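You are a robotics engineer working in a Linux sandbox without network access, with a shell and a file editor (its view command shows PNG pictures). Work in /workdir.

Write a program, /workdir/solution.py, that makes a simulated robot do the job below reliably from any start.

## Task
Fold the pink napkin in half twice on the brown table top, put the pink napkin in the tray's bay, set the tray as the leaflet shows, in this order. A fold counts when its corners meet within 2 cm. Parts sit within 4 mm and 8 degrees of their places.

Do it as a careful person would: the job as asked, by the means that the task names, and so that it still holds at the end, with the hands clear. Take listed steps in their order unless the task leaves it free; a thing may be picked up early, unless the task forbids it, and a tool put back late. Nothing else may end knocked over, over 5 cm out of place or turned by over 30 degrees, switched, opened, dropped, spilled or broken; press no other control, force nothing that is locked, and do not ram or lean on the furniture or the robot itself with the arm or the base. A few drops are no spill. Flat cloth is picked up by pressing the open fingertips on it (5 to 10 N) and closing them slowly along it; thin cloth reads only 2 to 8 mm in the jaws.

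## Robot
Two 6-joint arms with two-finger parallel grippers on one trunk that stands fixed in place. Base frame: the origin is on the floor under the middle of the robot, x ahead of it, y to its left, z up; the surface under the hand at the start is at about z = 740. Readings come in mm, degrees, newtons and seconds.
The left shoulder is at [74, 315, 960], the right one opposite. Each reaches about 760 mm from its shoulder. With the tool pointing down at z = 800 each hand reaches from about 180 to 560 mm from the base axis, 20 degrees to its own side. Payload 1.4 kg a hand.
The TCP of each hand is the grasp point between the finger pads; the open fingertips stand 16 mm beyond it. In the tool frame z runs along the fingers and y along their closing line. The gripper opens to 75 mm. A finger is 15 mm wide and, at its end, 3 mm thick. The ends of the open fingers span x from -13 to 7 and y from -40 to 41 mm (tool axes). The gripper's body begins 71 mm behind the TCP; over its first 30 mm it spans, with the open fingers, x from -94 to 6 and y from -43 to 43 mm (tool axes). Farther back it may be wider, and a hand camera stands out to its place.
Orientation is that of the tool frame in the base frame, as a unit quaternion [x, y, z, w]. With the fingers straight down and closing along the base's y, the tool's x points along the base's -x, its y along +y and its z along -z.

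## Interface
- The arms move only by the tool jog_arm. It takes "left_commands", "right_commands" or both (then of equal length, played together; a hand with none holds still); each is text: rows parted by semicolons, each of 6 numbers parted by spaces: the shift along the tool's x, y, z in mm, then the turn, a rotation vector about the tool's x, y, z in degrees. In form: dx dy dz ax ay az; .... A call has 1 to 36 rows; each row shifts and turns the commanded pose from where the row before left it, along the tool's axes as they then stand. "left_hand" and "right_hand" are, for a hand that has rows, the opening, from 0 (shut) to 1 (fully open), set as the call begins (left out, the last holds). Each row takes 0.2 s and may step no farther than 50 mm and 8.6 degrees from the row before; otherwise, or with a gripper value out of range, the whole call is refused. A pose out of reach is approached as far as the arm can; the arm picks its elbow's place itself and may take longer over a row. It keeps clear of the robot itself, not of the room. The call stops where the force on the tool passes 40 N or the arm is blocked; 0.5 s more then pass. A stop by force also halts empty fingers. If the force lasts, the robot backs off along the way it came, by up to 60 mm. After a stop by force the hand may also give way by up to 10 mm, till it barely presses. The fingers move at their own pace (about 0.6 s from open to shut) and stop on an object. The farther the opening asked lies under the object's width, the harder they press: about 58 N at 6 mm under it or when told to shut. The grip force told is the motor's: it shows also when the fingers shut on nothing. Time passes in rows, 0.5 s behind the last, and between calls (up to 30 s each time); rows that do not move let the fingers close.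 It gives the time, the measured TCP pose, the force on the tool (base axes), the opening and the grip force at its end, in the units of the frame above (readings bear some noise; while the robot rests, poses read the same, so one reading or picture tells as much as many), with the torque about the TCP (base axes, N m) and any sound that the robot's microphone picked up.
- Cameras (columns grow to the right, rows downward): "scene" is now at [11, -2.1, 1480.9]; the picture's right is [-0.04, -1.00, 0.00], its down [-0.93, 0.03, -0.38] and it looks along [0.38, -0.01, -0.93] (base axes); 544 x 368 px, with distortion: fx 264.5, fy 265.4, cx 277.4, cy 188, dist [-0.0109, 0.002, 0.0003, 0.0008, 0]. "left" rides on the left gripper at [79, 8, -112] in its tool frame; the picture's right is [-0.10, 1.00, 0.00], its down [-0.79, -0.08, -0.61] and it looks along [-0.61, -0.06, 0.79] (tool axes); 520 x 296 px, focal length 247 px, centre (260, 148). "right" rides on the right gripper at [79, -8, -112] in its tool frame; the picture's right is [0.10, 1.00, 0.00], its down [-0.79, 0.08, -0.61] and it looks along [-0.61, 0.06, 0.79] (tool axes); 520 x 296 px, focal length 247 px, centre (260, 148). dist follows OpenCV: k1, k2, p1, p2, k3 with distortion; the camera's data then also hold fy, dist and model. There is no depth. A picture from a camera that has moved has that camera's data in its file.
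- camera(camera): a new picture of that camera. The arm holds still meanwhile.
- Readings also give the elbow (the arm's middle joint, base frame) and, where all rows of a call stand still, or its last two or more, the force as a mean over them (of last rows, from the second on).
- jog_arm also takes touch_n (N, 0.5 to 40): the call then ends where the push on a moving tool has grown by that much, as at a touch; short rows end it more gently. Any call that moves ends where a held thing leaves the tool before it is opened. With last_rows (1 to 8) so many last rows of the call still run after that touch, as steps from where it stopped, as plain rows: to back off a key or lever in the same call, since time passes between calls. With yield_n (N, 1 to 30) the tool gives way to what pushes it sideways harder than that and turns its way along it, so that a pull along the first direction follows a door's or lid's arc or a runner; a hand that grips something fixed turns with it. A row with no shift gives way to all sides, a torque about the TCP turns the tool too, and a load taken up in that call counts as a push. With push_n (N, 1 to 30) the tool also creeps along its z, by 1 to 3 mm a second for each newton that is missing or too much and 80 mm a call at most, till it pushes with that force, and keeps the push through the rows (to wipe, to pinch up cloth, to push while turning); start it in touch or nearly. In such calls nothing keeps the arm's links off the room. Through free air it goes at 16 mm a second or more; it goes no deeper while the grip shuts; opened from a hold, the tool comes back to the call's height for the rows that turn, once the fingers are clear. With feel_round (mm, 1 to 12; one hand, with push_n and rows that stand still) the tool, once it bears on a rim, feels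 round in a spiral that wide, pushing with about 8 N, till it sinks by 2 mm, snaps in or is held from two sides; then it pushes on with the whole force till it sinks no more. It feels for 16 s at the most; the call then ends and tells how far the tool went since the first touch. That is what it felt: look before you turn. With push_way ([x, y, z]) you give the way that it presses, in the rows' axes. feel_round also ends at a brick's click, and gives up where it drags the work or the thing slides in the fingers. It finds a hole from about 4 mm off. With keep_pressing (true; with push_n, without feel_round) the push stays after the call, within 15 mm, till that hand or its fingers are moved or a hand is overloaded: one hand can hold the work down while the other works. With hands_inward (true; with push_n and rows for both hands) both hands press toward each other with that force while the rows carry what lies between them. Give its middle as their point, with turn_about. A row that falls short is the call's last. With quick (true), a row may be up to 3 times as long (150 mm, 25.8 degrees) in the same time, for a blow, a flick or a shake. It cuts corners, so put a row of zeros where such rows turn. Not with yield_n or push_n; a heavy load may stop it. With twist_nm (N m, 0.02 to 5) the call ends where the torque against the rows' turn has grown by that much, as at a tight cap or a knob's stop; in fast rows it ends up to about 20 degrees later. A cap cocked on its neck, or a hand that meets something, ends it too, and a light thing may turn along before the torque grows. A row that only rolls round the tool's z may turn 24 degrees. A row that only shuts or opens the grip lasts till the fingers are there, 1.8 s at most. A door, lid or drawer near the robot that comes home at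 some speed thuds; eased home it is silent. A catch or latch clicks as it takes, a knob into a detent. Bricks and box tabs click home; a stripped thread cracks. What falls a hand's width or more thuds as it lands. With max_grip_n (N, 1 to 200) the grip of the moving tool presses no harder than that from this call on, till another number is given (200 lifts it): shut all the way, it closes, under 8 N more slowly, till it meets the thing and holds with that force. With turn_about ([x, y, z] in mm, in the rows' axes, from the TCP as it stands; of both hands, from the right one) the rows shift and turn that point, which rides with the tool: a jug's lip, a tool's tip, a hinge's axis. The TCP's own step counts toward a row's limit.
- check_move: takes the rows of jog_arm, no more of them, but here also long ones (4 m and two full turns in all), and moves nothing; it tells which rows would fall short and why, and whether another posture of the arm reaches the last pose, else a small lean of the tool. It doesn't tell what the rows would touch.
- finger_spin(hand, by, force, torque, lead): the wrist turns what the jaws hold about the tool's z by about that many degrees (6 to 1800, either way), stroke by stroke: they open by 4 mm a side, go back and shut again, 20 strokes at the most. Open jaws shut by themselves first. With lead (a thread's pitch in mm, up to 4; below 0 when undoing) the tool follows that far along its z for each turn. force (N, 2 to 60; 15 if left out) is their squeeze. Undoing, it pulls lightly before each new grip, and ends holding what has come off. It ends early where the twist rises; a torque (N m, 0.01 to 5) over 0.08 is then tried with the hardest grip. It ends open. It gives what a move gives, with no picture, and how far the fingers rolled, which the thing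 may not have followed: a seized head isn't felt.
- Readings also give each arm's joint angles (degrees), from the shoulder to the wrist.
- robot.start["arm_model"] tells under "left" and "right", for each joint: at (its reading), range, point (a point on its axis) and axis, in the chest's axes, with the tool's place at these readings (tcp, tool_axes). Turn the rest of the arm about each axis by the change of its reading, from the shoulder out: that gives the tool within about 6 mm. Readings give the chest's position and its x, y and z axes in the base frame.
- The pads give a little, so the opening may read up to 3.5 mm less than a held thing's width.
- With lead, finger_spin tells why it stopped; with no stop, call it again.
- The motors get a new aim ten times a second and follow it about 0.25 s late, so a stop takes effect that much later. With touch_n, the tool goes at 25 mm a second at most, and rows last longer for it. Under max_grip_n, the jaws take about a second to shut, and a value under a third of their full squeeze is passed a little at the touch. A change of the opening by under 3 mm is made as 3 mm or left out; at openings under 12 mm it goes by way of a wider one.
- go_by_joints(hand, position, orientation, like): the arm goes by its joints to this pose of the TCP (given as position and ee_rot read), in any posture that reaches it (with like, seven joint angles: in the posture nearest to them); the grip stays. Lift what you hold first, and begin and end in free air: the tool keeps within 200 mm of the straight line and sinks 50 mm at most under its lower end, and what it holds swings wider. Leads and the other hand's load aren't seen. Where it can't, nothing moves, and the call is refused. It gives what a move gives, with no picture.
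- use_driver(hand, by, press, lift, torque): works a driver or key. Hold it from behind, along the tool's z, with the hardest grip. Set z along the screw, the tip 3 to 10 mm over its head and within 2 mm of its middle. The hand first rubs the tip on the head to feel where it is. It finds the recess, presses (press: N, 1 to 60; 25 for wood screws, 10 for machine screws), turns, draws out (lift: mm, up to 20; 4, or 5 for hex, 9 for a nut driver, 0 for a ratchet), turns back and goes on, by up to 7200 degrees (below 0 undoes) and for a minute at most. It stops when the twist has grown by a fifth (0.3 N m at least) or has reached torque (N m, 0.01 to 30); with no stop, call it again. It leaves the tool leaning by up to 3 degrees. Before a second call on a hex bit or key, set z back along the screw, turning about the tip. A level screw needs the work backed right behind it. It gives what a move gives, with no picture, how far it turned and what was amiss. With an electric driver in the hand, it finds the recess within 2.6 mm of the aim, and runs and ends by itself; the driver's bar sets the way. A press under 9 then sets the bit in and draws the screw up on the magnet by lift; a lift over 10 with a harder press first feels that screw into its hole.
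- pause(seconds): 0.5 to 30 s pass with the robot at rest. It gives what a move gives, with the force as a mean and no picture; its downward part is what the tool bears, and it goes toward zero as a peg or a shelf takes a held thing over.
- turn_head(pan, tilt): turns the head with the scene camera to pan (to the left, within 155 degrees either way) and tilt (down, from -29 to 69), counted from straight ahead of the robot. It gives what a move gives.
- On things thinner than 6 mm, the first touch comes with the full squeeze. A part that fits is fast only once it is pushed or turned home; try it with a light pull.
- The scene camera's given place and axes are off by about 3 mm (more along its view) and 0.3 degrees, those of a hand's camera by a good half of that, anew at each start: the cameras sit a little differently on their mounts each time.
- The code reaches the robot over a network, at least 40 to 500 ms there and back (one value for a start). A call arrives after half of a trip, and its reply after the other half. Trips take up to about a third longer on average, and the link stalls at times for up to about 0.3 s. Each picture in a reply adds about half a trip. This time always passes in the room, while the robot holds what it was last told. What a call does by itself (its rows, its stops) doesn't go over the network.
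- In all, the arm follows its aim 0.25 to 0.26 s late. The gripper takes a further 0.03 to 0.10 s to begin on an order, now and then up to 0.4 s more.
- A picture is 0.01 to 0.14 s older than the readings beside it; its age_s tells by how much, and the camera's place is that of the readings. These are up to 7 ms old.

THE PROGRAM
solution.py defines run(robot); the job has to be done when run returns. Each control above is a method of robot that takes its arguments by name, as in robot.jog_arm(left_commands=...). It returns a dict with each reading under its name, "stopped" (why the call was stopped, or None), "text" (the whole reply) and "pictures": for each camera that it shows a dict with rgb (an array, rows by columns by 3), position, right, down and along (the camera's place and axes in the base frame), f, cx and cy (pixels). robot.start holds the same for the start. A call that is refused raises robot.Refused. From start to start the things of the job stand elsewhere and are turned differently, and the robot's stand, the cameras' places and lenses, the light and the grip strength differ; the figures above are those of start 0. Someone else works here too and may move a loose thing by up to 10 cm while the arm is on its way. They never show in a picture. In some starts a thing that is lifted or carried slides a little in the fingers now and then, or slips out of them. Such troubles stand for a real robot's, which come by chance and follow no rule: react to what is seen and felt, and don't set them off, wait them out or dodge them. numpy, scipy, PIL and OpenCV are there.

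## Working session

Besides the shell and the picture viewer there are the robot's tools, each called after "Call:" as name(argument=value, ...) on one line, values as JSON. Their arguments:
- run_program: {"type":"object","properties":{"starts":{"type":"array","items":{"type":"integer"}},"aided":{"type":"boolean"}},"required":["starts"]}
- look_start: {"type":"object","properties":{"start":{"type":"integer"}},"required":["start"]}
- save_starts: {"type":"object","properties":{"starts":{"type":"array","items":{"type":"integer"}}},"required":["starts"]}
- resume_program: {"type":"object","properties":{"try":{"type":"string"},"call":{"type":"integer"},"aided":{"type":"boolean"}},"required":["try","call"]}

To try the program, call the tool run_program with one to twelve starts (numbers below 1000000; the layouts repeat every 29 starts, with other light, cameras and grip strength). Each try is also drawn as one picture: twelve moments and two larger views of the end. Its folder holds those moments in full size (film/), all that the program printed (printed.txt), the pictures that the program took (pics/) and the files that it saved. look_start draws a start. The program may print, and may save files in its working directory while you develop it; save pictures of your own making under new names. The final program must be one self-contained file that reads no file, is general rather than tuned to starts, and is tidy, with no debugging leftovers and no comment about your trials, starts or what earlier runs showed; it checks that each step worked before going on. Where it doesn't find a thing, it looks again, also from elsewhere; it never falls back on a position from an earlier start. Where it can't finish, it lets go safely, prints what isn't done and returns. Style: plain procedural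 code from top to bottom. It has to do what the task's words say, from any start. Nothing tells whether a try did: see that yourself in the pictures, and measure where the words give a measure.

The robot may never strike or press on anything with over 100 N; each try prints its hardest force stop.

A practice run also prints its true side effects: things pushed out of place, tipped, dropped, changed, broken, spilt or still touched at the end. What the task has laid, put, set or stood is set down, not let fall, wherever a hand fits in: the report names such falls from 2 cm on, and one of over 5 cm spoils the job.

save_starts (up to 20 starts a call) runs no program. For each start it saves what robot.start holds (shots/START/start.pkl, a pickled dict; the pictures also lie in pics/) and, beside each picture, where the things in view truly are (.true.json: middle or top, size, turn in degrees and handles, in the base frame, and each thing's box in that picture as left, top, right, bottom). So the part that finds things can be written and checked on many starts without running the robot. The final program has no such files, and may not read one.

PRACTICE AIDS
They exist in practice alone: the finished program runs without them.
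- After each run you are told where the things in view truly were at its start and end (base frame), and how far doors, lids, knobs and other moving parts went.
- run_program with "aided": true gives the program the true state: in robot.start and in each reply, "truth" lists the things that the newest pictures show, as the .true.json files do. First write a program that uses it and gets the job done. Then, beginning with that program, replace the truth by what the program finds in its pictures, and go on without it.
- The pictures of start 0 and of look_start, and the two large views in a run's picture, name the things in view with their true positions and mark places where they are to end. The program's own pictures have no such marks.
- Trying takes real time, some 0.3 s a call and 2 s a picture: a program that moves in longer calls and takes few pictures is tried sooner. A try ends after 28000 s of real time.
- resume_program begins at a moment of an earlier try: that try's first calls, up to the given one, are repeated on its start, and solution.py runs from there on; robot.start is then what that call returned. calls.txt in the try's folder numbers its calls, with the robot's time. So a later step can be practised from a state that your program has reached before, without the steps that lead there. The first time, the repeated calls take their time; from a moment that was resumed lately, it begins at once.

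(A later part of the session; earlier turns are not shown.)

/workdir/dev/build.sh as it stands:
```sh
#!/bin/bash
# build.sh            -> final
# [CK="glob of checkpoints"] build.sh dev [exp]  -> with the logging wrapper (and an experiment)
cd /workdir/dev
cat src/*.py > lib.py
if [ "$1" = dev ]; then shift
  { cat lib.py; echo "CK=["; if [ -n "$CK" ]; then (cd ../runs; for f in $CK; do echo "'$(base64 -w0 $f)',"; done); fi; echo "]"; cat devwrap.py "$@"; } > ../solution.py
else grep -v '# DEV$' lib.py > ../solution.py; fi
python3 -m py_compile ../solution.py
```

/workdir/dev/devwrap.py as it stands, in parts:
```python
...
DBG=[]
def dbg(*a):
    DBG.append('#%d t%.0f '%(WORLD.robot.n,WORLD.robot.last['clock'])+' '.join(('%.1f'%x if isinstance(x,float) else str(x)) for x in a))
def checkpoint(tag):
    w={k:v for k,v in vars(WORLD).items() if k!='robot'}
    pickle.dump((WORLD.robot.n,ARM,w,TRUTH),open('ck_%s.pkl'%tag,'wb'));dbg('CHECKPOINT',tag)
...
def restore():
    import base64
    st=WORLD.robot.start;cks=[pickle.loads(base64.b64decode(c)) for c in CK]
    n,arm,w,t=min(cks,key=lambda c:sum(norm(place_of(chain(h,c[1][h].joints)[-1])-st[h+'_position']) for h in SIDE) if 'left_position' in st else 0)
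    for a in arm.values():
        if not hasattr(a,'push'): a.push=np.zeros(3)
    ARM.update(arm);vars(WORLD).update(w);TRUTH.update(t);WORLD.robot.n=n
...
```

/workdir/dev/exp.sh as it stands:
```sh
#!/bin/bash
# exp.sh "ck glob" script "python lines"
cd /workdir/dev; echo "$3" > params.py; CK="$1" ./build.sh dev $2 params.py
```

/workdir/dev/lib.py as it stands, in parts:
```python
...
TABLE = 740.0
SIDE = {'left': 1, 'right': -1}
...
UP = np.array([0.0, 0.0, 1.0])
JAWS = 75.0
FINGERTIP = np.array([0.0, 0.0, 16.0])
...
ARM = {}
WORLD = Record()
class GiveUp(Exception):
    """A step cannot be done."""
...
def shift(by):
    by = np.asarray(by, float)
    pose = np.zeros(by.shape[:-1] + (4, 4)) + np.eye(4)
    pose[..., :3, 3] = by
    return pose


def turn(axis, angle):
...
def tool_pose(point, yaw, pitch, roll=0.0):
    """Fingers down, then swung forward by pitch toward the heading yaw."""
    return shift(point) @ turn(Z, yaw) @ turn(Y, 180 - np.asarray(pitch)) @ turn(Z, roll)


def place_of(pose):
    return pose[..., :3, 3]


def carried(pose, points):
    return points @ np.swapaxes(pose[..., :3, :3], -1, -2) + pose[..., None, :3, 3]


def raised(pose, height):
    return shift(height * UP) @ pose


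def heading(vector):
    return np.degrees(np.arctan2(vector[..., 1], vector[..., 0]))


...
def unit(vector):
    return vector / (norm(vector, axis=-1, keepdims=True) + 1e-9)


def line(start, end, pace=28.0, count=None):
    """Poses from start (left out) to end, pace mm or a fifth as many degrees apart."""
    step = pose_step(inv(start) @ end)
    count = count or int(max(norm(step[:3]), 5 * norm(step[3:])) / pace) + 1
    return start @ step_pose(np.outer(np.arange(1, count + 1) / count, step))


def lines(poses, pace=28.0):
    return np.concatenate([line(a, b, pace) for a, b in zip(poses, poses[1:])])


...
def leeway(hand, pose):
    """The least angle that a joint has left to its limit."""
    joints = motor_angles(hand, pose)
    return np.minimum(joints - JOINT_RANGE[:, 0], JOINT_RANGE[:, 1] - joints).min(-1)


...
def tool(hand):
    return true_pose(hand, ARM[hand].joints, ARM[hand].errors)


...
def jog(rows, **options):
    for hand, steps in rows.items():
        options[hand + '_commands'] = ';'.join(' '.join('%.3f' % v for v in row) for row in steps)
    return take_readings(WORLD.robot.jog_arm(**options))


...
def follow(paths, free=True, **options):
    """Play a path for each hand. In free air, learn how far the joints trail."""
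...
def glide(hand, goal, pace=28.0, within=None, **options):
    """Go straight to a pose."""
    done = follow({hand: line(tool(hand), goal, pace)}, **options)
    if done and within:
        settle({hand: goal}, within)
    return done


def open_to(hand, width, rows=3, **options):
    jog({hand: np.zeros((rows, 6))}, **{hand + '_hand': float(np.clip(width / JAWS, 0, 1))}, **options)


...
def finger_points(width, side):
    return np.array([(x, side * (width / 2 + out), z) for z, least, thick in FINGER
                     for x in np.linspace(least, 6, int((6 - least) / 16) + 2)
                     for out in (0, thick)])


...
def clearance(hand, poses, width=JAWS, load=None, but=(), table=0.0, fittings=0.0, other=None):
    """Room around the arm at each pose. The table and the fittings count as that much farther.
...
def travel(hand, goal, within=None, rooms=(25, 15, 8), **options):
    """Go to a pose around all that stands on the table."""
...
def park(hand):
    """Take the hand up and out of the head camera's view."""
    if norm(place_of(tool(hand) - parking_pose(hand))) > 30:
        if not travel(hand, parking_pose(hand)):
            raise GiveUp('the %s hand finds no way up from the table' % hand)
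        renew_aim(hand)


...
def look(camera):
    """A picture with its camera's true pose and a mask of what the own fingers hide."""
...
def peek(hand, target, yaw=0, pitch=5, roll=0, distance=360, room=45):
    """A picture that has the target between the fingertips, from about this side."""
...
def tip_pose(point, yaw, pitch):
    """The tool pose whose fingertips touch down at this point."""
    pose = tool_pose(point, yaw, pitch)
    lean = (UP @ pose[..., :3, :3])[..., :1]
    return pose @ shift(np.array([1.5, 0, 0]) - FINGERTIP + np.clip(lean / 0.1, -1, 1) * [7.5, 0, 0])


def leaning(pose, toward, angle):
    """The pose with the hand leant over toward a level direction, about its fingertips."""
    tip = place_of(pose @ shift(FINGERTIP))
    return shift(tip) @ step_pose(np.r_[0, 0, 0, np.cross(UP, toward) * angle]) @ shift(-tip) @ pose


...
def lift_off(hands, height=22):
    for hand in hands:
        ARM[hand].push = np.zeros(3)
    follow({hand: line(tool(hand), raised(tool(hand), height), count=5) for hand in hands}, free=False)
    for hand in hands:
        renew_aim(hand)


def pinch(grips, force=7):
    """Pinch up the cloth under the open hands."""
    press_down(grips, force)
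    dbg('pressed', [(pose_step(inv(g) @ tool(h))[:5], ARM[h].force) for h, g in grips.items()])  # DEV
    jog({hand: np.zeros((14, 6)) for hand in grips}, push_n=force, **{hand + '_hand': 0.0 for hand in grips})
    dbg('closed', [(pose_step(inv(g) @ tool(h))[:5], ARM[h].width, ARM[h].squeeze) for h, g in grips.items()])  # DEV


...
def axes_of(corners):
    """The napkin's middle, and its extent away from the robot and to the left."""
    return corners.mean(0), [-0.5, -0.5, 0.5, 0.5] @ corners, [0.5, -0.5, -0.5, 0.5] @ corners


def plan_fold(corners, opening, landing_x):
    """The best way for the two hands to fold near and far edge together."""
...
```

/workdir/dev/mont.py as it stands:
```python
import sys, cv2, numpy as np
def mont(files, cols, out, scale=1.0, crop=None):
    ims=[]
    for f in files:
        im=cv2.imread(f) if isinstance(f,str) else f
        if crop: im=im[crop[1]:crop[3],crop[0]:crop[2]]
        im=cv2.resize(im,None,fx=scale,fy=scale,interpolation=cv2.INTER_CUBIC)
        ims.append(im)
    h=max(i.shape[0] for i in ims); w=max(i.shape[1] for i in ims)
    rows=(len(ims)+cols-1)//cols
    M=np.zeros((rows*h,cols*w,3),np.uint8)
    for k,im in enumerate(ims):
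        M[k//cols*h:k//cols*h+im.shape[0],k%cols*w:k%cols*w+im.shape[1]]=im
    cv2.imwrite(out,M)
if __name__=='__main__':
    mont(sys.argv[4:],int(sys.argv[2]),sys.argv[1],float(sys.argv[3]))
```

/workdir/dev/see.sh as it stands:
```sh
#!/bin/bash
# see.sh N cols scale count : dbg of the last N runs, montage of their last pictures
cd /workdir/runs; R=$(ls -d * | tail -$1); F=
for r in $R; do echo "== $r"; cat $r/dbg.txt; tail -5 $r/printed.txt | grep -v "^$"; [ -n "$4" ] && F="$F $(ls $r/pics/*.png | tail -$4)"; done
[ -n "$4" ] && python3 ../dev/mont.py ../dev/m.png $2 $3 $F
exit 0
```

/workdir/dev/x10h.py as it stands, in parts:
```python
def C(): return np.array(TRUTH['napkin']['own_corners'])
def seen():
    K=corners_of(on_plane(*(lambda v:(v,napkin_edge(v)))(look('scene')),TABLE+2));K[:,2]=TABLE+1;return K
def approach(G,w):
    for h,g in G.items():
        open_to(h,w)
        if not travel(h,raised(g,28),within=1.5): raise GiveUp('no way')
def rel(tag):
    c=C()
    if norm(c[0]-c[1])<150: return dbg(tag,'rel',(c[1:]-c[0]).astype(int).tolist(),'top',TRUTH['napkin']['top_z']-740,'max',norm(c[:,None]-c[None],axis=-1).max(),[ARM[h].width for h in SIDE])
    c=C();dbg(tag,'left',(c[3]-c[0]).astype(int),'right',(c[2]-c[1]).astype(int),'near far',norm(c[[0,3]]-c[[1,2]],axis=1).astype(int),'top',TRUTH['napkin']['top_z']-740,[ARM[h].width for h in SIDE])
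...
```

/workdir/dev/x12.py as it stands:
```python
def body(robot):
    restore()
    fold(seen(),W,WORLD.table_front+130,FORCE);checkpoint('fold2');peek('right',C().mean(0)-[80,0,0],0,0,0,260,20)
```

Call:
resume_program(try="032_start20", call=91, aided=true)

```text
start 20: the program ran to its end; ended at 278 s after 28 calls; force stops 0; side effects: none; picture: runs/034_start20/film.png
truly, at the start (base frame, mm): pink napkin middle [507.0, 47.0, 740.0], its own corners [[335.0, 209.0, 741.0], [347.0, -114.0, 741.0], [669.0, -108.0, 742.0], [659.0, 214.0, 741.0]], 100% lying open; brown table top top [640.0, 50.0, 740.0], turned -90.0 degrees; tray's bay top [415.0, -275.0, 748.0], turned -90.0 degrees; toasting flute middle [548.0, 333.0, 799.0], turned 32.0 degrees; copper bottle sleeve middle [320.0, 359.0, 762.0], turned 152.0 degrees; slim vase middle [305.0, 267.0, 782.0], turned 170.0 degrees; toasting flute middle [582.0, 415.0, 799.0], turned -24.0 degrees; small sparkling wine bottle middle [657.0, 259.0, 832.0], turned 19.0 degrees; silk rose middle [396.0, 414.0, 749.0], turned 11.0 degrees; rose block middle [460.0, 435.0, 761.0], turned -90.0 degrees; oak toast tray middle [450.0, -275.0, 754.0], turned -90.0 degrees
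truly, at the end (base frame, mm): pink napkin middle [485.0, 83.0, 750.0], its own corners [[587.0, 92.0, 741.0], [450.0, 111.0, 741.0], [543.0, -32.0, 741.0], [555.0, -27.0, 743.0]], 34% lying open; brown table top top [640.0, 50.0, 740.0], turned -90.0 degrees; toasting flute middle [548.0, 333.0, 799.0], turned 32.0 degrees; copper bottle sleeve middle [320.0, 359.0, 762.0], turned 152.0 degrees; slim vase middle [305.0, 267.0, 782.0], turned 170.0 degrees; toasting flute middle [582.0, 415.0, 799.0], turned -24.0 degrees; small sparkling wine bottle middle [657.0, 259.0, 832.0], turned 19.0 degrees; silk rose middle [396.0, 414.0, 749.0], turned 11.0 degrees; oak toast tray middle [450.0, -275.0, 754.0], turned -90.0 degrees; rose block middle [460.0, 435.0, 761.0], turned -90.0 degrees; leaflet middle [770.0, -62.0, 873.0], turned -93.0 degrees
```

Call:
resume_program(try="033_start21", call=87, aided=true)

```text
start 21: the program ran to its end; ended at 270 s after 30 calls; force stops 0; side effects: none; picture: runs/035_start21/film.png
truly, at the start (base frame, mm): pink napkin middle [533.0, -9.0, 740.0], its own corners [[370.0, 162.0, 741.0], [365.0, -162.0, 741.0], [687.0, -172.0, 743.0], [693.0, 150.0, 741.0]], 100% lying open; brown table top top [690.0, 0.0, 740.0], turned -90.0 degrees; tray's bay top [465.0, -325.0, 748.0], turned -90.0 degrees; toasting flute middle [594.0, 264.0, 799.0], turned -78.0 degrees; copper bottle sleeve middle [510.0, 268.0, 762.0], turned -69.0 degrees; slim vase middle [505.0, 510.0, 782.0], turned -66.0 degrees; toasting flute middle [742.0, 350.0, 799.0], turned -63.0 degrees; small sparkling wine bottle middle [432.0, 391.0, 832.0], turned 82.0 degrees; silk rose middle [397.0, 270.0, 749.0], turned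 -180.0 degrees; rose block middle [510.0, 385.0, 761.0], turned -90.0 degrees; oak toast tray middle [500.0, -325.0, 754.0], turned -90.0 degrees
truly, at the end (base frame, mm): pink napkin middle [467.0, 1.0, 750.0], its own corners [[569.0, -40.0, 741.0], [485.0, -15.0, 741.0], [480.0, -85.0, 741.0], [526.0, -95.0, 741.0]], 28% lying open; brown table top top [690.0, 0.0, 740.0], turned -90.0 degrees; toasting flute middle [594.0, 264.0, 799.0], turned -78.0 degrees; copper bottle sleeve middle [510.0, 268.0, 762.0], turned -69.0 degrees; slim vase middle [505.0, 510.0, 782.0], turned -66.0 degrees; toasting flute middle [742.0, 350.0, 799.0], turned -63.0 degrees; small sparkling wine bottle middle [432.0, 391.0, 832.0], turned 82.0 degrees; silk rose middle [397.0, 270.0, 749.0], turned -180.0 degrees; oak toast tray middle [500.0, -325.0, 754.0], turned -90.0 degrees; rose block middle [510.0, 385.0, 761.0], turned -90.0 degrees
```

```bash
cd /workdir/dev; ./exp.sh "03[23]*/ck_turned.pkl" "x10h.py x12.py" "INSET,INSET2,W,OUT,FORCE=10,16,75,2,9"
```

```text
(no output)
```

Call:
resume_program(try="032_start20", call=91, aided=true)

```text
start 20: the program ran to its end; ended at 278 s after 25 calls; force stops 0; side effects: none; picture: runs/036_start20/film.png
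truly, at the start (base frame, mm): pink napkin middle [507.0, 47.0, 740.0], its own corners [[335.0, 209.0, 741.0], [347.0, -114.0, 741.0], [669.0, -108.0, 742.0], [659.0, 214.0, 741.0]], 100% lying open; brown table top top [640.0, 50.0, 740.0], turned -90.0 degrees; tray's bay top [415.0, -275.0, 748.0], turned -90.0 degrees; toasting flute middle [548.0, 333.0, 799.0], turned 32.0 degrees; copper bottle sleeve middle [320.0, 359.0, 762.0], turned 152.0 degrees; slim vase middle [305.0, 267.0, 782.0], turned 170.0 degrees; toasting flute middle [582.0, 415.0, 799.0], turned -24.0 degrees; small sparkling wine bottle middle [657.0, 259.0, 832.0], turned 19.0 degrees; silk rose middle [396.0, 414.0, 749.0], turned 11.0 degrees; rose block middle [460.0, 435.0, 761.0], turned -90.0 degrees; oak toast tray middle [450.0, -275.0, 754.0], turned -90.0 degrees
truly, at the end (base frame, mm): pink napkin middle [463.0, 65.0, 747.0], its own corners [[558.0, 31.0, 742.0], [550.0, -8.0, 741.0], [544.0, -17.0, 741.0], [544.0, 22.0, 745.0]], 28% lying open; brown table top top [640.0, 50.0, 740.0], turned -90.0 degrees; toasting flute middle [548.0, 333.0, 799.0], turned 32.0 degrees; copper bottle sleeve middle [320.0, 359.0, 762.0], turned 152.0 degrees; slim vase middle [305.0, 267.0, 782.0], turned 170.0 degrees; toasting flute middle [582.0, 415.0, 799.0], turned -24.0 degrees; small sparkling wine bottle middle [657.0, 259.0, 832.0], turned 19.0 degrees; silk rose middle [396.0, 414.0, 749.0], turned 11.0 degrees; oak toast tray middle [450.0, -275.0, 754.0], turned -90.0 degrees; leaflet middle [770.0, -62.0, 873.0], turned -93.0 degrees; rose block middle [460.0, 435.0, 761.0], turned -90.0 degrees
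```

Call:
resume_program(try="033_start21", call=87, aided=true)

```text
start 21: the program ran to its end; ended at 270 s after 30 calls; force stops 0; side effects: none; picture: runs/037_start21/film.png
truly, at the start (base frame, mm): pink napkin middle [533.0, -9.0, 740.0], its own corners [[370.0, 162.0, 741.0], [365.0, -162.0, 741.0], [687.0, -172.0, 743.0], [693.0, 150.0, 741.0]], 100% lying open; brown table top top [690.0, 0.0, 740.0], turned -90.0 degrees; tray's bay top [465.0, -325.0, 748.0], turned -90.0 degrees; toasting flute middle [594.0, 264.0, 799.0], turned -78.0 degrees; copper bottle sleeve middle [510.0, 268.0, 762.0], turned -69.0 degrees; slim vase middle [505.0, 510.0, 782.0], turned -66.0 degrees; toasting flute middle [742.0, 350.0, 799.0], turned -63.0 degrees; small sparkling wine bottle middle [432.0, 391.0, 832.0], turned 82.0 degrees; silk rose middle [397.0, 270.0, 749.0], turned -180.0 degrees; rose block middle [510.0, 385.0, 761.0], turned -90.0 degrees; oak toast tray middle [500.0, -325.0, 754.0], turned -90.0 degrees
truly, at the end (base frame, mm): pink napkin middle [437.0, 16.0, 744.0], its own corners [[541.0, -32.0, 741.0], [522.0, -45.0, 741.0], [519.0, -49.0, 741.0], [529.0, -48.0, 742.0]], 28% lying open; brown table top top [690.0, 0.0, 740.0], turned -90.0 degrees; toasting flute middle [594.0, 264.0, 799.0], turned -78.0 degrees; copper bottle sleeve middle [510.0, 268.0, 762.0], turned -69.0 degrees; slim vase middle [505.0, 510.0, 782.0], turned -66.0 degrees; toasting flute middle [742.0, 350.0, 799.0], turned -63.0 degrees; small sparkling wine bottle middle [432.0, 391.0, 832.0], turned 82.0 degrees; silk rose middle [397.0, 270.0, 749.0], turned -180.0 degrees; oak toast tray middle [500.0, -325.0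, 754.0], turned -90.0 degrees; rose block middle [510.0, 385.0, 761.0], turned -90.0 degrees
```

```bash
/workdir/dev/see.sh 4 3 0.85 3 | grep -v "CHECK\|REFUSED"
```

```text
== 034_start20
#92 t206 fold plan [10.  20.  30.  30.  60.  15.  19.1] room 19.8
#104 t240 pinched left [-14  -8   1] right [  9 -11   1] near far [284 261] top 36.0 [2.4, 2.8]
#110 t250 hang rel [[-119, 60, 0], [-7, -95, 20], [-10, -75, 11]] top 168.0 max 192.3 [1.7, 2.2]
#111 t255 laid rel [[-137, 20, -1], [-42, -121, 0], [-22, -106, 3]] top 54.0 max 170.6 [1.7, 2.2]
#113 t260 free rel [[-137, 19, 0], [-44, -124, 0], [-32, -119, 2]] top 37.0 max 173.4 [15.7, 16.2]
== 035_start21
#88 t198 fold plan [10.  20.  25.  25.   0.  30.  33.5] room 17.8
#102 t232 pinched left [-14  -3   0] right [-4 -5  2] near far [281 271] top 28.0 [5.5, 7.8]
#108 t241 hang rel [[-61, 31, 0], [-2, -42, 11], [16, -35, 19]] top 173.0 max 103.2 [1.8, 7.0]
#109 t246 laid rel [[-82, 25, 0], [-87, -45, 0], [-28, -43, 0]] top 41.0 max 97.9 [1.8, 7.0]
#111 t251 free rel [[-84, 25, 0], [-89, -45, 0], [-43, -55, 0]] top 44.0 max 99.7 [15.8, 16.0]
== 036_start20
#92 t206 fold plan [10.  16.  25.  25.  60.  30.  33.6] room 12.3
#101 t236 pinched left [-13  -2   1] right [-2 -4  2] near far [267 256] top 32.0 [7.1, 3.0]
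#107 t244 hang rel [[-23, -45, -5], [-24, -51, -7], [5, 2, 15]] top 171.0 max 64.3 [2.5, 2.9]
#108 t250 laid rel [[-7, -39, -1], [-15, -47, -1], [-6, -2, 2]] top 41.0 max 49.3 [2.5, 2.9]
#110 t259 free rel [[-8, -39, -1], [-14, -48, -1], [-14, -9, 3]] top 44.0 max 50.0 [16.6, 15.8]
== 037_start21
#88 t198 fold plan [10.  16.  25.  25.   0.  30.  35.5] room 17.8
#102 t232 pinched left [-9 -2  1] right [-2 -4  3] near far [260 253] top 32.0 [2.7, 2.4]
#108 t242 hang rel [[-9, -9, 5], [-15, -9, 4], [5, -8, 12]] top 163.0 max 21.6 [2.7, 2.3]
#109 t247 laid rel [[-20, -10, 0], [-25, -14, 0], [-16, -14, 1]] top 40.0 max 28.7 [2.7, 2.4]
#111 t252 free rel [[-19, -13, 0], [-22, -17, 0], [-12, -16, 1]] top 24.0 max 27.8 [15.7, 16.4]
```

View /workdir/dev/m.png

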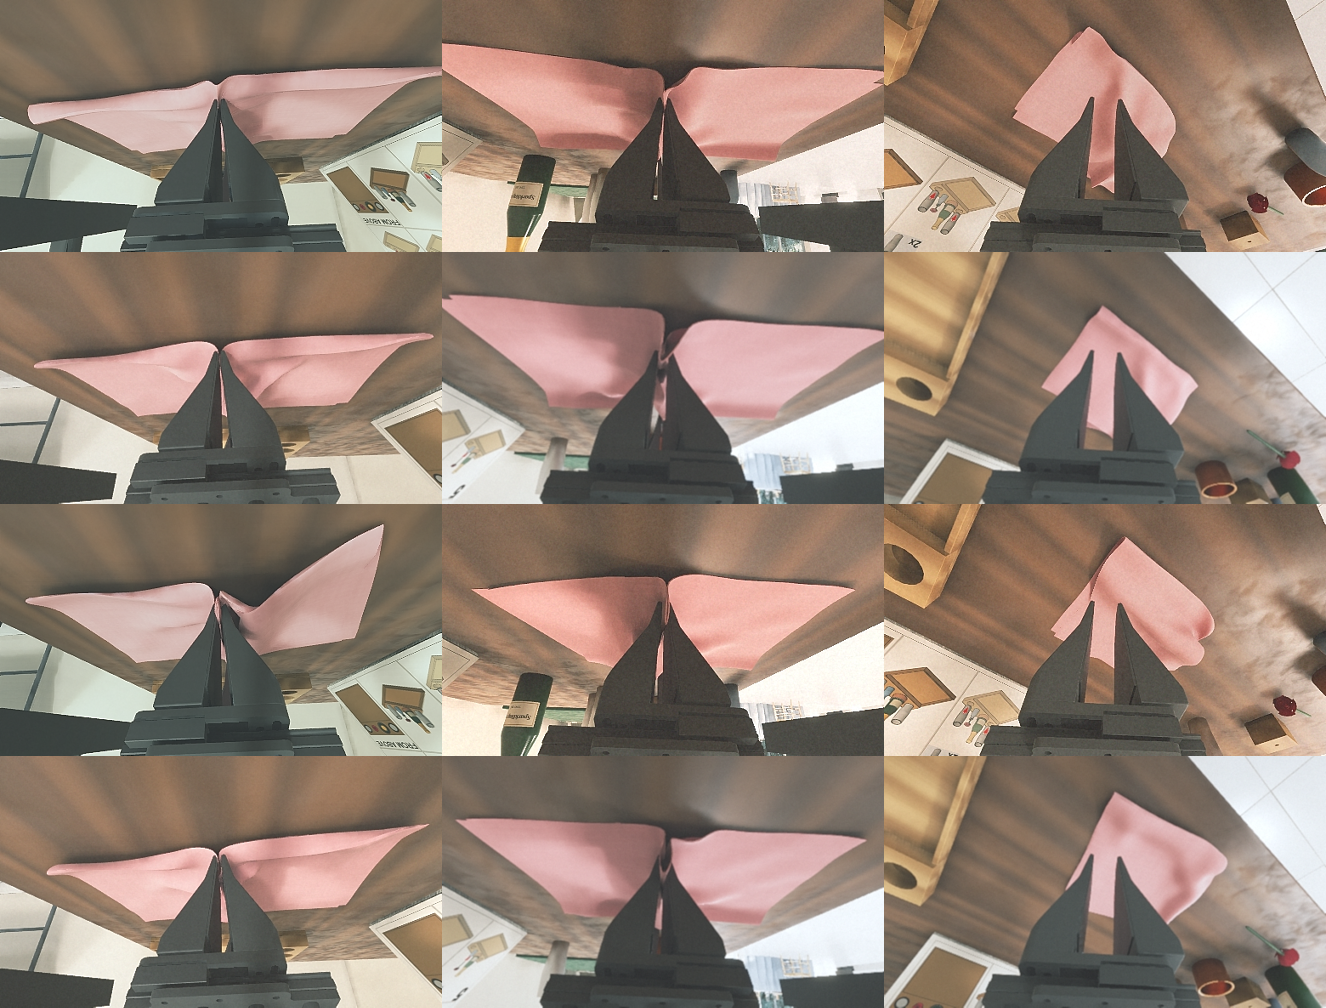

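```bash
cd /workdir/dev; cat > x13.py <<'E'
def fold1(K0,w,x):
    K=plan_fold(K0,w,x)
    if K is None: raise GiveUp("no plan")
    G={h:k[0] for h,k in K.items()};approach(G,w);pinch(G,7);del DBG[-2:];lift_off(G,12)
    out=2*unit(place_of(G['left']-G['right']));K={h:shift(SIDE[h]*out)@k for h,k in K.items()}
    tip=lambda p:place_of(p@shift(FINGERTIP))
    T=WORLD.tray;e=carried(inv(T),tip(K['right'][3])[None])[0]
    dyaw=heading(T[:3,1])-heading(out);c=tip(K['right'][3])
    M=shift(c+T[:3,1]*(132-8-OVER+11-e[1])+T[:3,0]*(-128-e[0]))@turn(Z,dyaw)@shift(-c);dbg('shift',e,dyaw)
    for h,k in K.items():
        k[1]=raised(k[1],15);k[2:]=M@k[2:];k[2]=raised(k[2],18)
        if h=='right': k[3:]=raised(k[3:],21)
    dbg('leeway',[leeway(h,k).min() for h,k in K.items()])
    follow({h:np.concatenate([line(tool(h),k[1],count=14),line(k[1],k[2],count=10)]) for h,k in K.items()});rel('hang')
    follow({h:line(k[2],k[3],count=24) for h,k in K.items()});rel('laid')
    jog({h:np.zeros((3,6)) for h in G},**{h+'_hand':16/JAWS for h in G})
    follow({h:np.concatenate([line(k[3],k[4],count=6),line(k[4],k[5],count=4)]) for h,k in K.items()});rel('free')
    for h in G: park(h)
def body(robot):
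    restore();WORLD.table_front=WORLD.tray[0,3]-175
    fold1(seen(),50,WORLD.tray[0,3]-45);checkpoint('fold1');dbg(carried(inv(WORLD.tray),C()));look('scene')
    peek('right',carried(WORLD.tray,np.array([[-45,105,20]]))[0],45,40,0,250,20)
E
./exp.sh "01[34]*/ck_cal.pkl" "x10h.py x13.py" "INSET,INSET2,OVER=11,11,28"
```

```text
(no output)
```

Call:
resume_program(try="013_start20", call=41, aided=true)

```text
start 20: the program ran to its end; ended at 167 s after 28 calls; force stops 0; side effects: none; picture: runs/038_start20/film.png
truly, at the start (base frame, mm): pink napkin middle [507.0, 47.0, 740.0], its own corners [[335.0, 209.0, 741.0], [347.0, -114.0, 741.0], [669.0, -108.0, 742.0], [659.0, 214.0, 741.0]], 100% lying open; brown table top top [640.0, 50.0, 740.0], turned -90.0 degrees; tray's bay top [415.0, -275.0, 748.0], turned -90.0 degrees; toasting flute middle [548.0, 333.0, 799.0], turned 32.0 degrees; copper bottle sleeve middle [320.0, 359.0, 762.0], turned 152.0 degrees; slim vase middle [305.0, 267.0, 782.0], turned 170.0 degrees; toasting flute middle [582.0, 415.0, 799.0], turned -24.0 degrees; small sparkling wine bottle middle [657.0, 259.0, 832.0], turned 19.0 degrees; silk rose middle [396.0, 414.0, 749.0], turned 11.0 degrees; rose block middle [460.0, 435.0, 761.0], turned -90.0 degrees; oak toast tray middle [450.0, -275.0, 754.0], turned -90.0 degrees
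truly, at the end (base frame, mm): pink napkin middle [390.0, -17.0, 746.0], its own corners [[454.0, 152.0, 741.0], [441.0, -156.0, 762.0], [471.0, -172.0, 759.0], [465.0, 145.0, 741.0]], 53% lying open; brown table top top [640.0, 50.0, 740.0], turned -90.0 degrees; tray's bay top [415.0, -275.0, 748.0], turned -90.0 degrees; toasting flute middle [548.0, 333.0, 799.0], turned 32.0 degrees; copper bottle sleeve middle [320.0, 359.0, 762.0], turned 152.0 degrees; slim vase middle [305.0, 267.0, 782.0], turned 170.0 degrees; toasting flute middle [582.0, 415.0, 799.0], turned -24.0 degrees; small sparkling wine bottle middle [657.0, 259.0, 832.0], turned 19.0 degrees; silk rose middle [396.0, 414.0, 749.0], turned 11.0 degrees; oak toast tray middle [450.0, -275.0, 754.0], turned -90.0 degrees; rose block middle [460.0, 435.0, 761.0], turned -90.0 degrees; leaflet middle [770.0, -62.0, 873.0], turned -93.0 degrees
```

Call:
resume_program(try="013_start21", call=41, aided=true)

```text
start 21: the program ran to its end; ended at 157 s after 30 calls; force stops 0; side effects: none; picture: runs/039_start21/film.png
truly, at the start (base frame, mm): pink napkin middle [533.0, -9.0, 740.0], its own corners [[370.0, 162.0, 741.0], [365.0, -162.0, 741.0], [687.0, -172.0, 743.0], [693.0, 150.0, 741.0]], 100% lying open; brown table top top [690.0, 0.0, 740.0], turned -90.0 degrees; tray's bay top [465.0, -325.0, 748.0], turned -90.0 degrees; toasting flute middle [594.0, 264.0, 799.0], turned -78.0 degrees; copper bottle sleeve middle [510.0, 268.0, 762.0], turned -69.0 degrees; slim vase middle [505.0, 510.0, 782.0], turned -66.0 degrees; toasting flute middle [742.0, 350.0, 799.0], turned -63.0 degrees; small sparkling wine bottle middle [432.0, 391.0, 832.0],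 turned 82.0 degrees; silk rose middle [397.0, 270.0, 749.0], turned -180.0 degrees; rose block middle [510.0, 385.0, 761.0], turned -90.0 degrees; oak toast tray middle [500.0, -325.0, 754.0], turned -90.0 degrees
truly, at the end (base frame, mm): pink napkin middle [444.0, -69.0, 746.0], its own corners [[517.0, 96.0, 741.0], [489.0, -209.0, 760.0], [520.0, -222.0, 760.0], [524.0, 89.0, 741.0]], 53% lying open; brown table top top [690.0, 0.0, 740.0], turned -90.0 degrees; tray's bay top [465.0, -325.0, 748.0], turned -90.0 degrees; toasting flute middle [594.0, 264.0, 799.0], turned -78.0 degrees; copper bottle sleeve middle [510.0, 268.0, 762.0], turned -69.0 degrees; slim vase middle [505.0, 510.0, 782.0], turned -66.0 degrees; toasting flute middle [742.0, 350.0, 799.0], turned -63.0 degrees; small sparkling wine bottle middle [432.0, 391.0, 832.0], turned 82.0 degrees; silk rose middle [397.0, 270.0, 749.0], turned -180.0 degrees; oak toast tray middle [500.0, -325.0, 754.0], turned -90.0 degrees; rose block middle [510.0, 385.0, 761.0], turned -90.0 degrees
```

```bash
/workdir/dev/see.sh 2 2 1 2 | grep -v "REFUSED"
```

```text
== 038_start20
#42 t88 fold plan [11.  11.   0.   0.   0.  30.  22.6] room 17.5
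#58 t126 shift [-96.6 170.3   8. ] -1.8
#58 t126 leeway [np.float64(30.24646686390463), np.float64(25.24898427557079)]
#59 t132 hang left [24 -8  4] right [ 6 -8  6] near far [323 323] top 180.0 [2.2, 2.2]
#60 t137 laid left [11 -7  0] right [ 31 -17  -3] near far [309 318] top 41.0 [2.2, 2.2]
#62 t146 free left [11 -7  0] right [ 30 -16  -3] near far [308 317] top 27.0 [16.1, 16.2]
#66 t162 CHECKPOINT fold1
#66 t162 [[ -3.4 429.3   1. ]
 [-14.3 121.2  22. ]
 [ 15.8 105.4  19. ]
 [  7.6 422.3   1. ]]
== 039_start21
#42 t83 fold plan [11.  11.   0.   0.   0.  30.  24.3] room 17.5
#60 t123 shift [-103.9  170.6    8. ] 1.0
#60 t123 leeway [np.float64(30.520526845531123), np.float64(24.00067257947127)]
#61 t129 hang left [ 27 -10   3] right [  8 -10   7] near far [322 322] top 180.0 [2.1, 1.8]
#62 t134 laid left [ 8 -8  0] right [ 33 -14   2] near far [306 311] top 45.0 [2.1, 1.8]
#64 t139 free left [ 7 -7  0] right [ 31 -13   0] near far [306 311] top 29.0 [16.1, 15.8]
#68 t152 CHECKPOINT fold1
#68 t152 [[  9.9 424.3   1. ]
 [-17.6 119.2  20. ]
 [ 13.4 106.3  20. ]
 [ 16.9 417.3   1. ]]
```

View /workdir/dev/m.png

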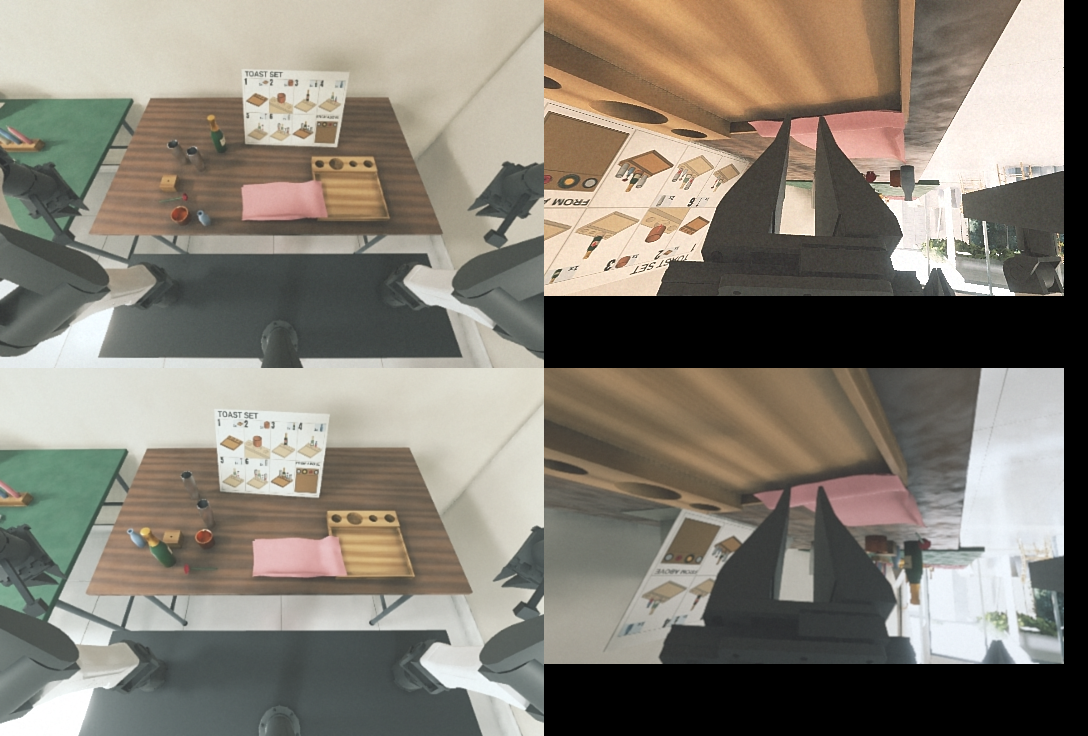

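```bash
cd /workdir/dev; cat > x14.py <<'E'
def rel4(tag):
    c=C();dbg(tag,'c0',c[0],'rel',(c[1:]-c[0]).astype(int).tolist(),'top',TRUTH['napkin']['top_z']-740,'max',norm(c[:,None]-c[None],axis=-1).max(),ARM['right'].width)
def flip_pose(tip,u,lean,pitch):
    g=tool_pose(tip,heading(u)-90,pitch)@shift(-FINGERTIP);return leaning(g,u,lean)
def body(robot):
    restore();h='right';c=C();K=seen();T=WORLD.tray;u=unit((K[0]+K[3]-K[1]-K[2])*[1,1,0]);w=np.cross(u,UP)
    e=carried(inv(T),c[2:3])[0];tip=carried(T,np.array([[e[0]-INS,min(e[1]+DEEP,121),22]]))[0]
    g=flip_pose(tip,u,-50,PITCH);open_to(h,30)
    pre=shift(-22*u)@g
    if not travel(h,raised(pre,35),within=2): raise GiveUp('way')
    glide(h,pre,8,within=1);glide(h,g,5,free=False);look(h)
    open_to(h,0,6);dbg('grasp',ARM[h].width,ARM[h].squeeze);look(h)
    left=(c[0]+c[3])/2;end=left-INS*w-DEEP*u+EXTRA*u;end[2]=TABLE+12
    t=np.linspace(0,1,41)[1:];sh=(1-np.cos(np.pi*t))/2*0.5+0.5*t
    pts=tip+np.outer(sh,end-tip)+np.outer(np.sin(np.pi*t)**0.9*HIGH,UP)
    path=np.array([flip_pose(p,u,-50+(50+LEAN)*min(1,k*1.15),PITCH) for p,k in zip(pts,t)]);dbg('leeway',leeway(h,path).min(),'room',clearance(h,path,2,table=10).min())
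    follow({h:path[:22]});look('scene');rel4('mid');follow({h:path[22:]});rel4('laid');look('scene')
    open_to(h,16);glide(h,path[-1]@shift([0,0,-35]),6);rel4('free');park(h);checkpoint('fold2');look('scene');peek('right',C().mean(0)-80*u-80*w,0,10,0,240,20)
E
./exp.sh "03[89]*/ck_fold1.pkl" "x10h.py x14.py" "INS,DEEP,PITCH,HIGH,LEAN,EXTRA=70,17,25,100,50,0"
```

```text
(no output)
```

Call:
resume_program(try="038_start20", call=66, aided=true)

```text
start 20: the program ran to its end; ended at 205 s after 27 calls; force stops 0; side effects: none; picture: runs/040_start20/film.png
truly, at the start (base frame, mm): pink napkin middle [507.0, 47.0, 740.0], its own corners [[335.0, 209.0, 741.0], [347.0, -114.0, 741.0], [669.0, -108.0, 742.0], [659.0, 214.0, 741.0]], 100% lying open; brown table top top [640.0, 50.0, 740.0], turned -90.0 degrees; tray's bay top [415.0, -275.0, 748.0], turned -90.0 degrees; toasting flute middle [548.0, 333.0, 799.0], turned 32.0 degrees; copper bottle sleeve middle [320.0, 359.0, 762.0], turned 152.0 degrees; slim vase middle [305.0, 267.0, 782.0], turned 170.0 degrees; toasting flute middle [582.0, 415.0, 799.0], turned -24.0 degrees; small sparkling wine bottle middle [657.0, 259.0, 832.0], turned 19.0 degrees; silk rose middle [396.0, 414.0, 749.0], turned 11.0 degrees; rose block middle [460.0, 435.0, 761.0], turned -90.0 degrees; oak toast tray middle [450.0, -275.0, 754.0], turned -90.0 degrees
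truly, at the end (base frame, mm): pink napkin middle [383.0, 39.0, 744.0], its own corners [[454.0, 152.0, 741.0], [433.0, 86.0, 755.0], [430.0, 110.0, 742.0], [466.0, 144.0, 741.0]], 34% lying open; brown table top top [640.0, 50.0, 740.0], turned -90.0 degrees; toasting flute middle [548.0, 333.0, 799.0], turned 32.0 degrees; copper bottle sleeve middle [320.0, 359.0, 762.0], turned 152.0 degrees; slim vase middle [305.0, 267.0, 782.0], turned 170.0 degrees; toasting flute middle [582.0, 415.0, 799.0], turned -24.0 degrees; small sparkling wine bottle middle [657.0, 259.0, 832.0], turned 19.0 degrees; silk rose middle [396.0, 414.0, 749.0], turned 11.0 degrees; oak toast tray middle [450.0, -271.0, 754.0], turned -91.0 degrees; rose block middle [460.0, 435.0, 761.0], turned -90.0 degrees; leaflet middle [770.0, -62.0, 873.0], turned -93.0 degrees
```

```bash
/workdir/dev/see.sh 1 3 1 6 | grep -v "REFUSED"
```

```text
== 040_start20
#79 t180 grasp 1.6 52.9
#80 t180 leeway -22.7 room -99.0
#82 t186 mid c0 [454. 152. 741.] rel [[-47, -188, 78], [-3, -151, 126], [11, -8, 0]] top 127.0 max 208.9 1.6
#83 t188 SHORT ['right hand out of reach, approached as far as the arm can: row 6 (row 6: joint 4 at its end (1 is at the shoulder); short by 10.0 mm and 3.0 degrees)']
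#84 t189 laid c0 [454. 152. 741.] rel [[-6, -110, 90], [-4, -89, 106], [11, -8, 0]] top 108.0 max 142.3 1.6
#87 t192 SHORT ['right hand out of reach, approached as far as the arm can: row 5 (row 5: joint 4 at its end (1 is at the shoulder); short by 5.0 mm and 1.0 degrees)']
#88 t193 free c0 [454. 152. 741.] rel [[-21, -66, 14], [-24, -42, 1], [12, -8, 0]] top 24.0 max 70.7 15.6
#90 t199 CHECKPOINT fold2
```

View /workdir/dev/m.png

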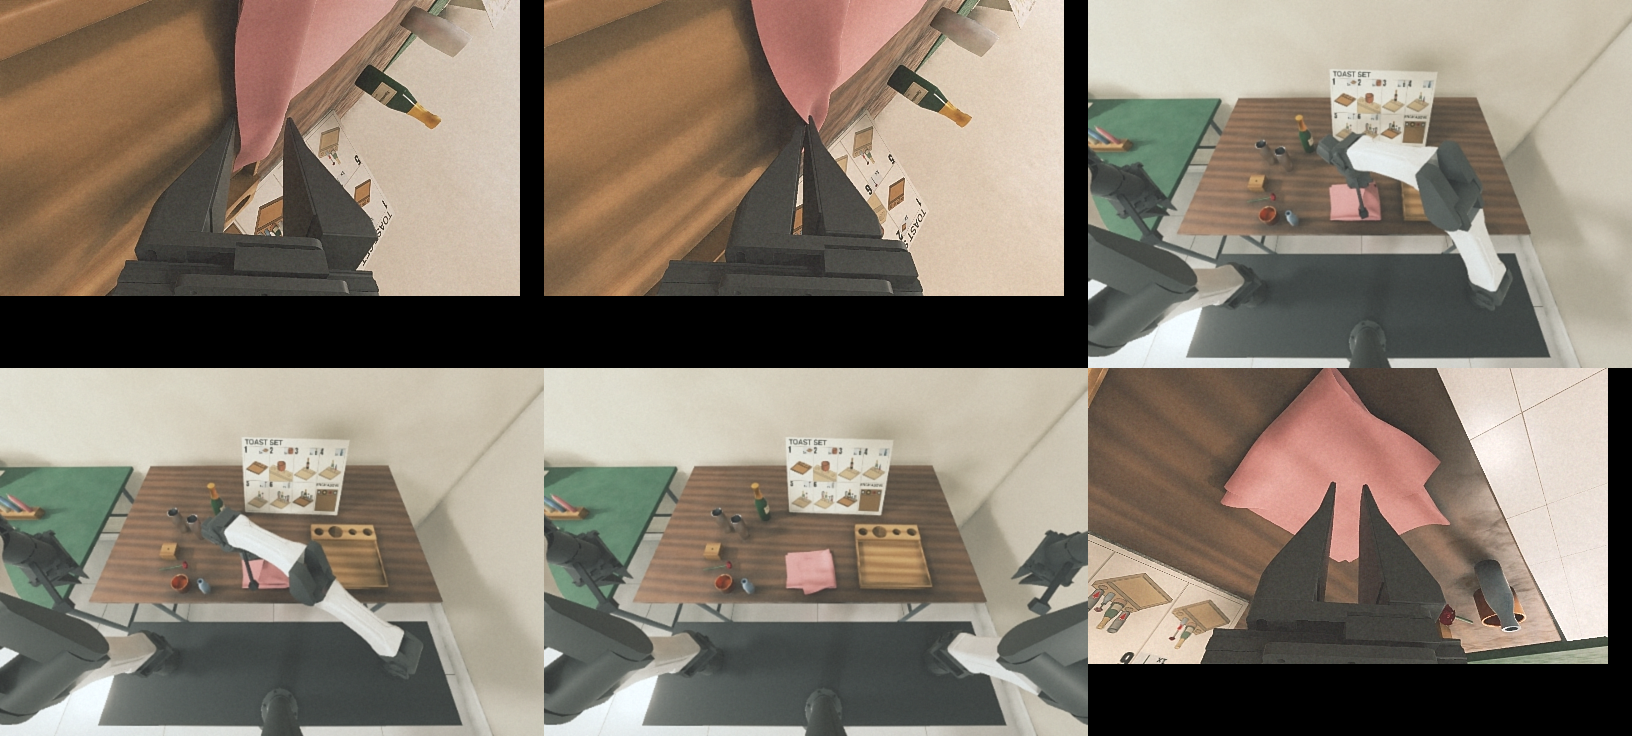

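```bash
cd /workdir/dev; cat > x15.py <<'E'
def rel4(tag):
    c=C();dbg(tag,'c0',c[0],'rel',(c[1:]-c[0]).astype(int).tolist(),'top',TRUTH['napkin']['top_z']-740,'max',norm(c[:,None]-c[None],axis=-1).max(),ARM['right'].width)
def body(robot):
    restore();h='right';K=seen();m,ahead,aside=axes_of(K);dbg(K);rel4('before');a=unit(ahead);mid=(K[0]+K[1])/2;mid[2]=TABLE+1
    if MODE==1: g=tip_pose(mid+(W/2-8)*a,heading(a)+90,15);open_to(h,W)
    if MODE==3: g=tip_pose(mid+14*a,heading(a),15);open_to(h,W)
    if MODE==2: g=leaning(tip_pose(mid+8*a,heading(a)+90,15),-a,45);open_to(h,W);g=raised(g,741.5-carried(g,finger_points(W,1))[:,2].min() if carried(g,finger_points(W,1))[:,2].min()<carried(g,finger_points(W,-1))[:,2].min() else 741.5-carried(g,finger_points(W,-1))[:,2].min())
    if MODE==2:
        g=shift(18*a)@g;pre=shift(-30*a)@g
        if not travel(h,raised(pre,28),within=2): raise GiveUp('way')
        glide(h,raised(pre,6),8,within=1);glide(h,pre,4,free=False);glide(h,g,4,free=False);look(h);open_to(h,0,6)
    else:
        if not travel(h,raised(g,28),within=2): raise GiveUp('way')
        look(h);pinch({h:g},8)
    rel4('pinched');lift_off([h],12);look(h)
    T=WORLD.tray;u=-T[:3,1];R=turn(Z,90);c=place_of(g@shift(FINGERTIP))
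    def at(y,z,lean):
        p=carried(T,np.array([[-37,y,z]]))[0];q=tip_pose(p,heading(T[:3,0])+(0 if MODE!=3 else 90),15 if MODE!=3 else 0);return leaning(q,u,lean)
    ks=[tool(h),raised(g,175),at(85,185,0),at(50,160,15),at(-75,22,30)]
    dbg('leeway',leeway(h,np.array(ks)))
    follow({h:lines(ks[:3],14)});rel4('hang');look(h);follow({h:lines(ks[2:],8)});rel4('laid')
    open_to(h,20);glide(h,ks[-1]@shift([0,0,-45]),6);rel4('free');park(h);peek('right',carried(T,np.array([[-37,0,10]]))[0],0,10,0,240,20)
E
./exp.sh "037*/ck_fold2.pkl" "x10h.py x15.py" "MODE,W=1,60"; grep CHECK ../runs/037*/dbg.txt
```

```text
#115 t265 CHECKPOINT fold2
```

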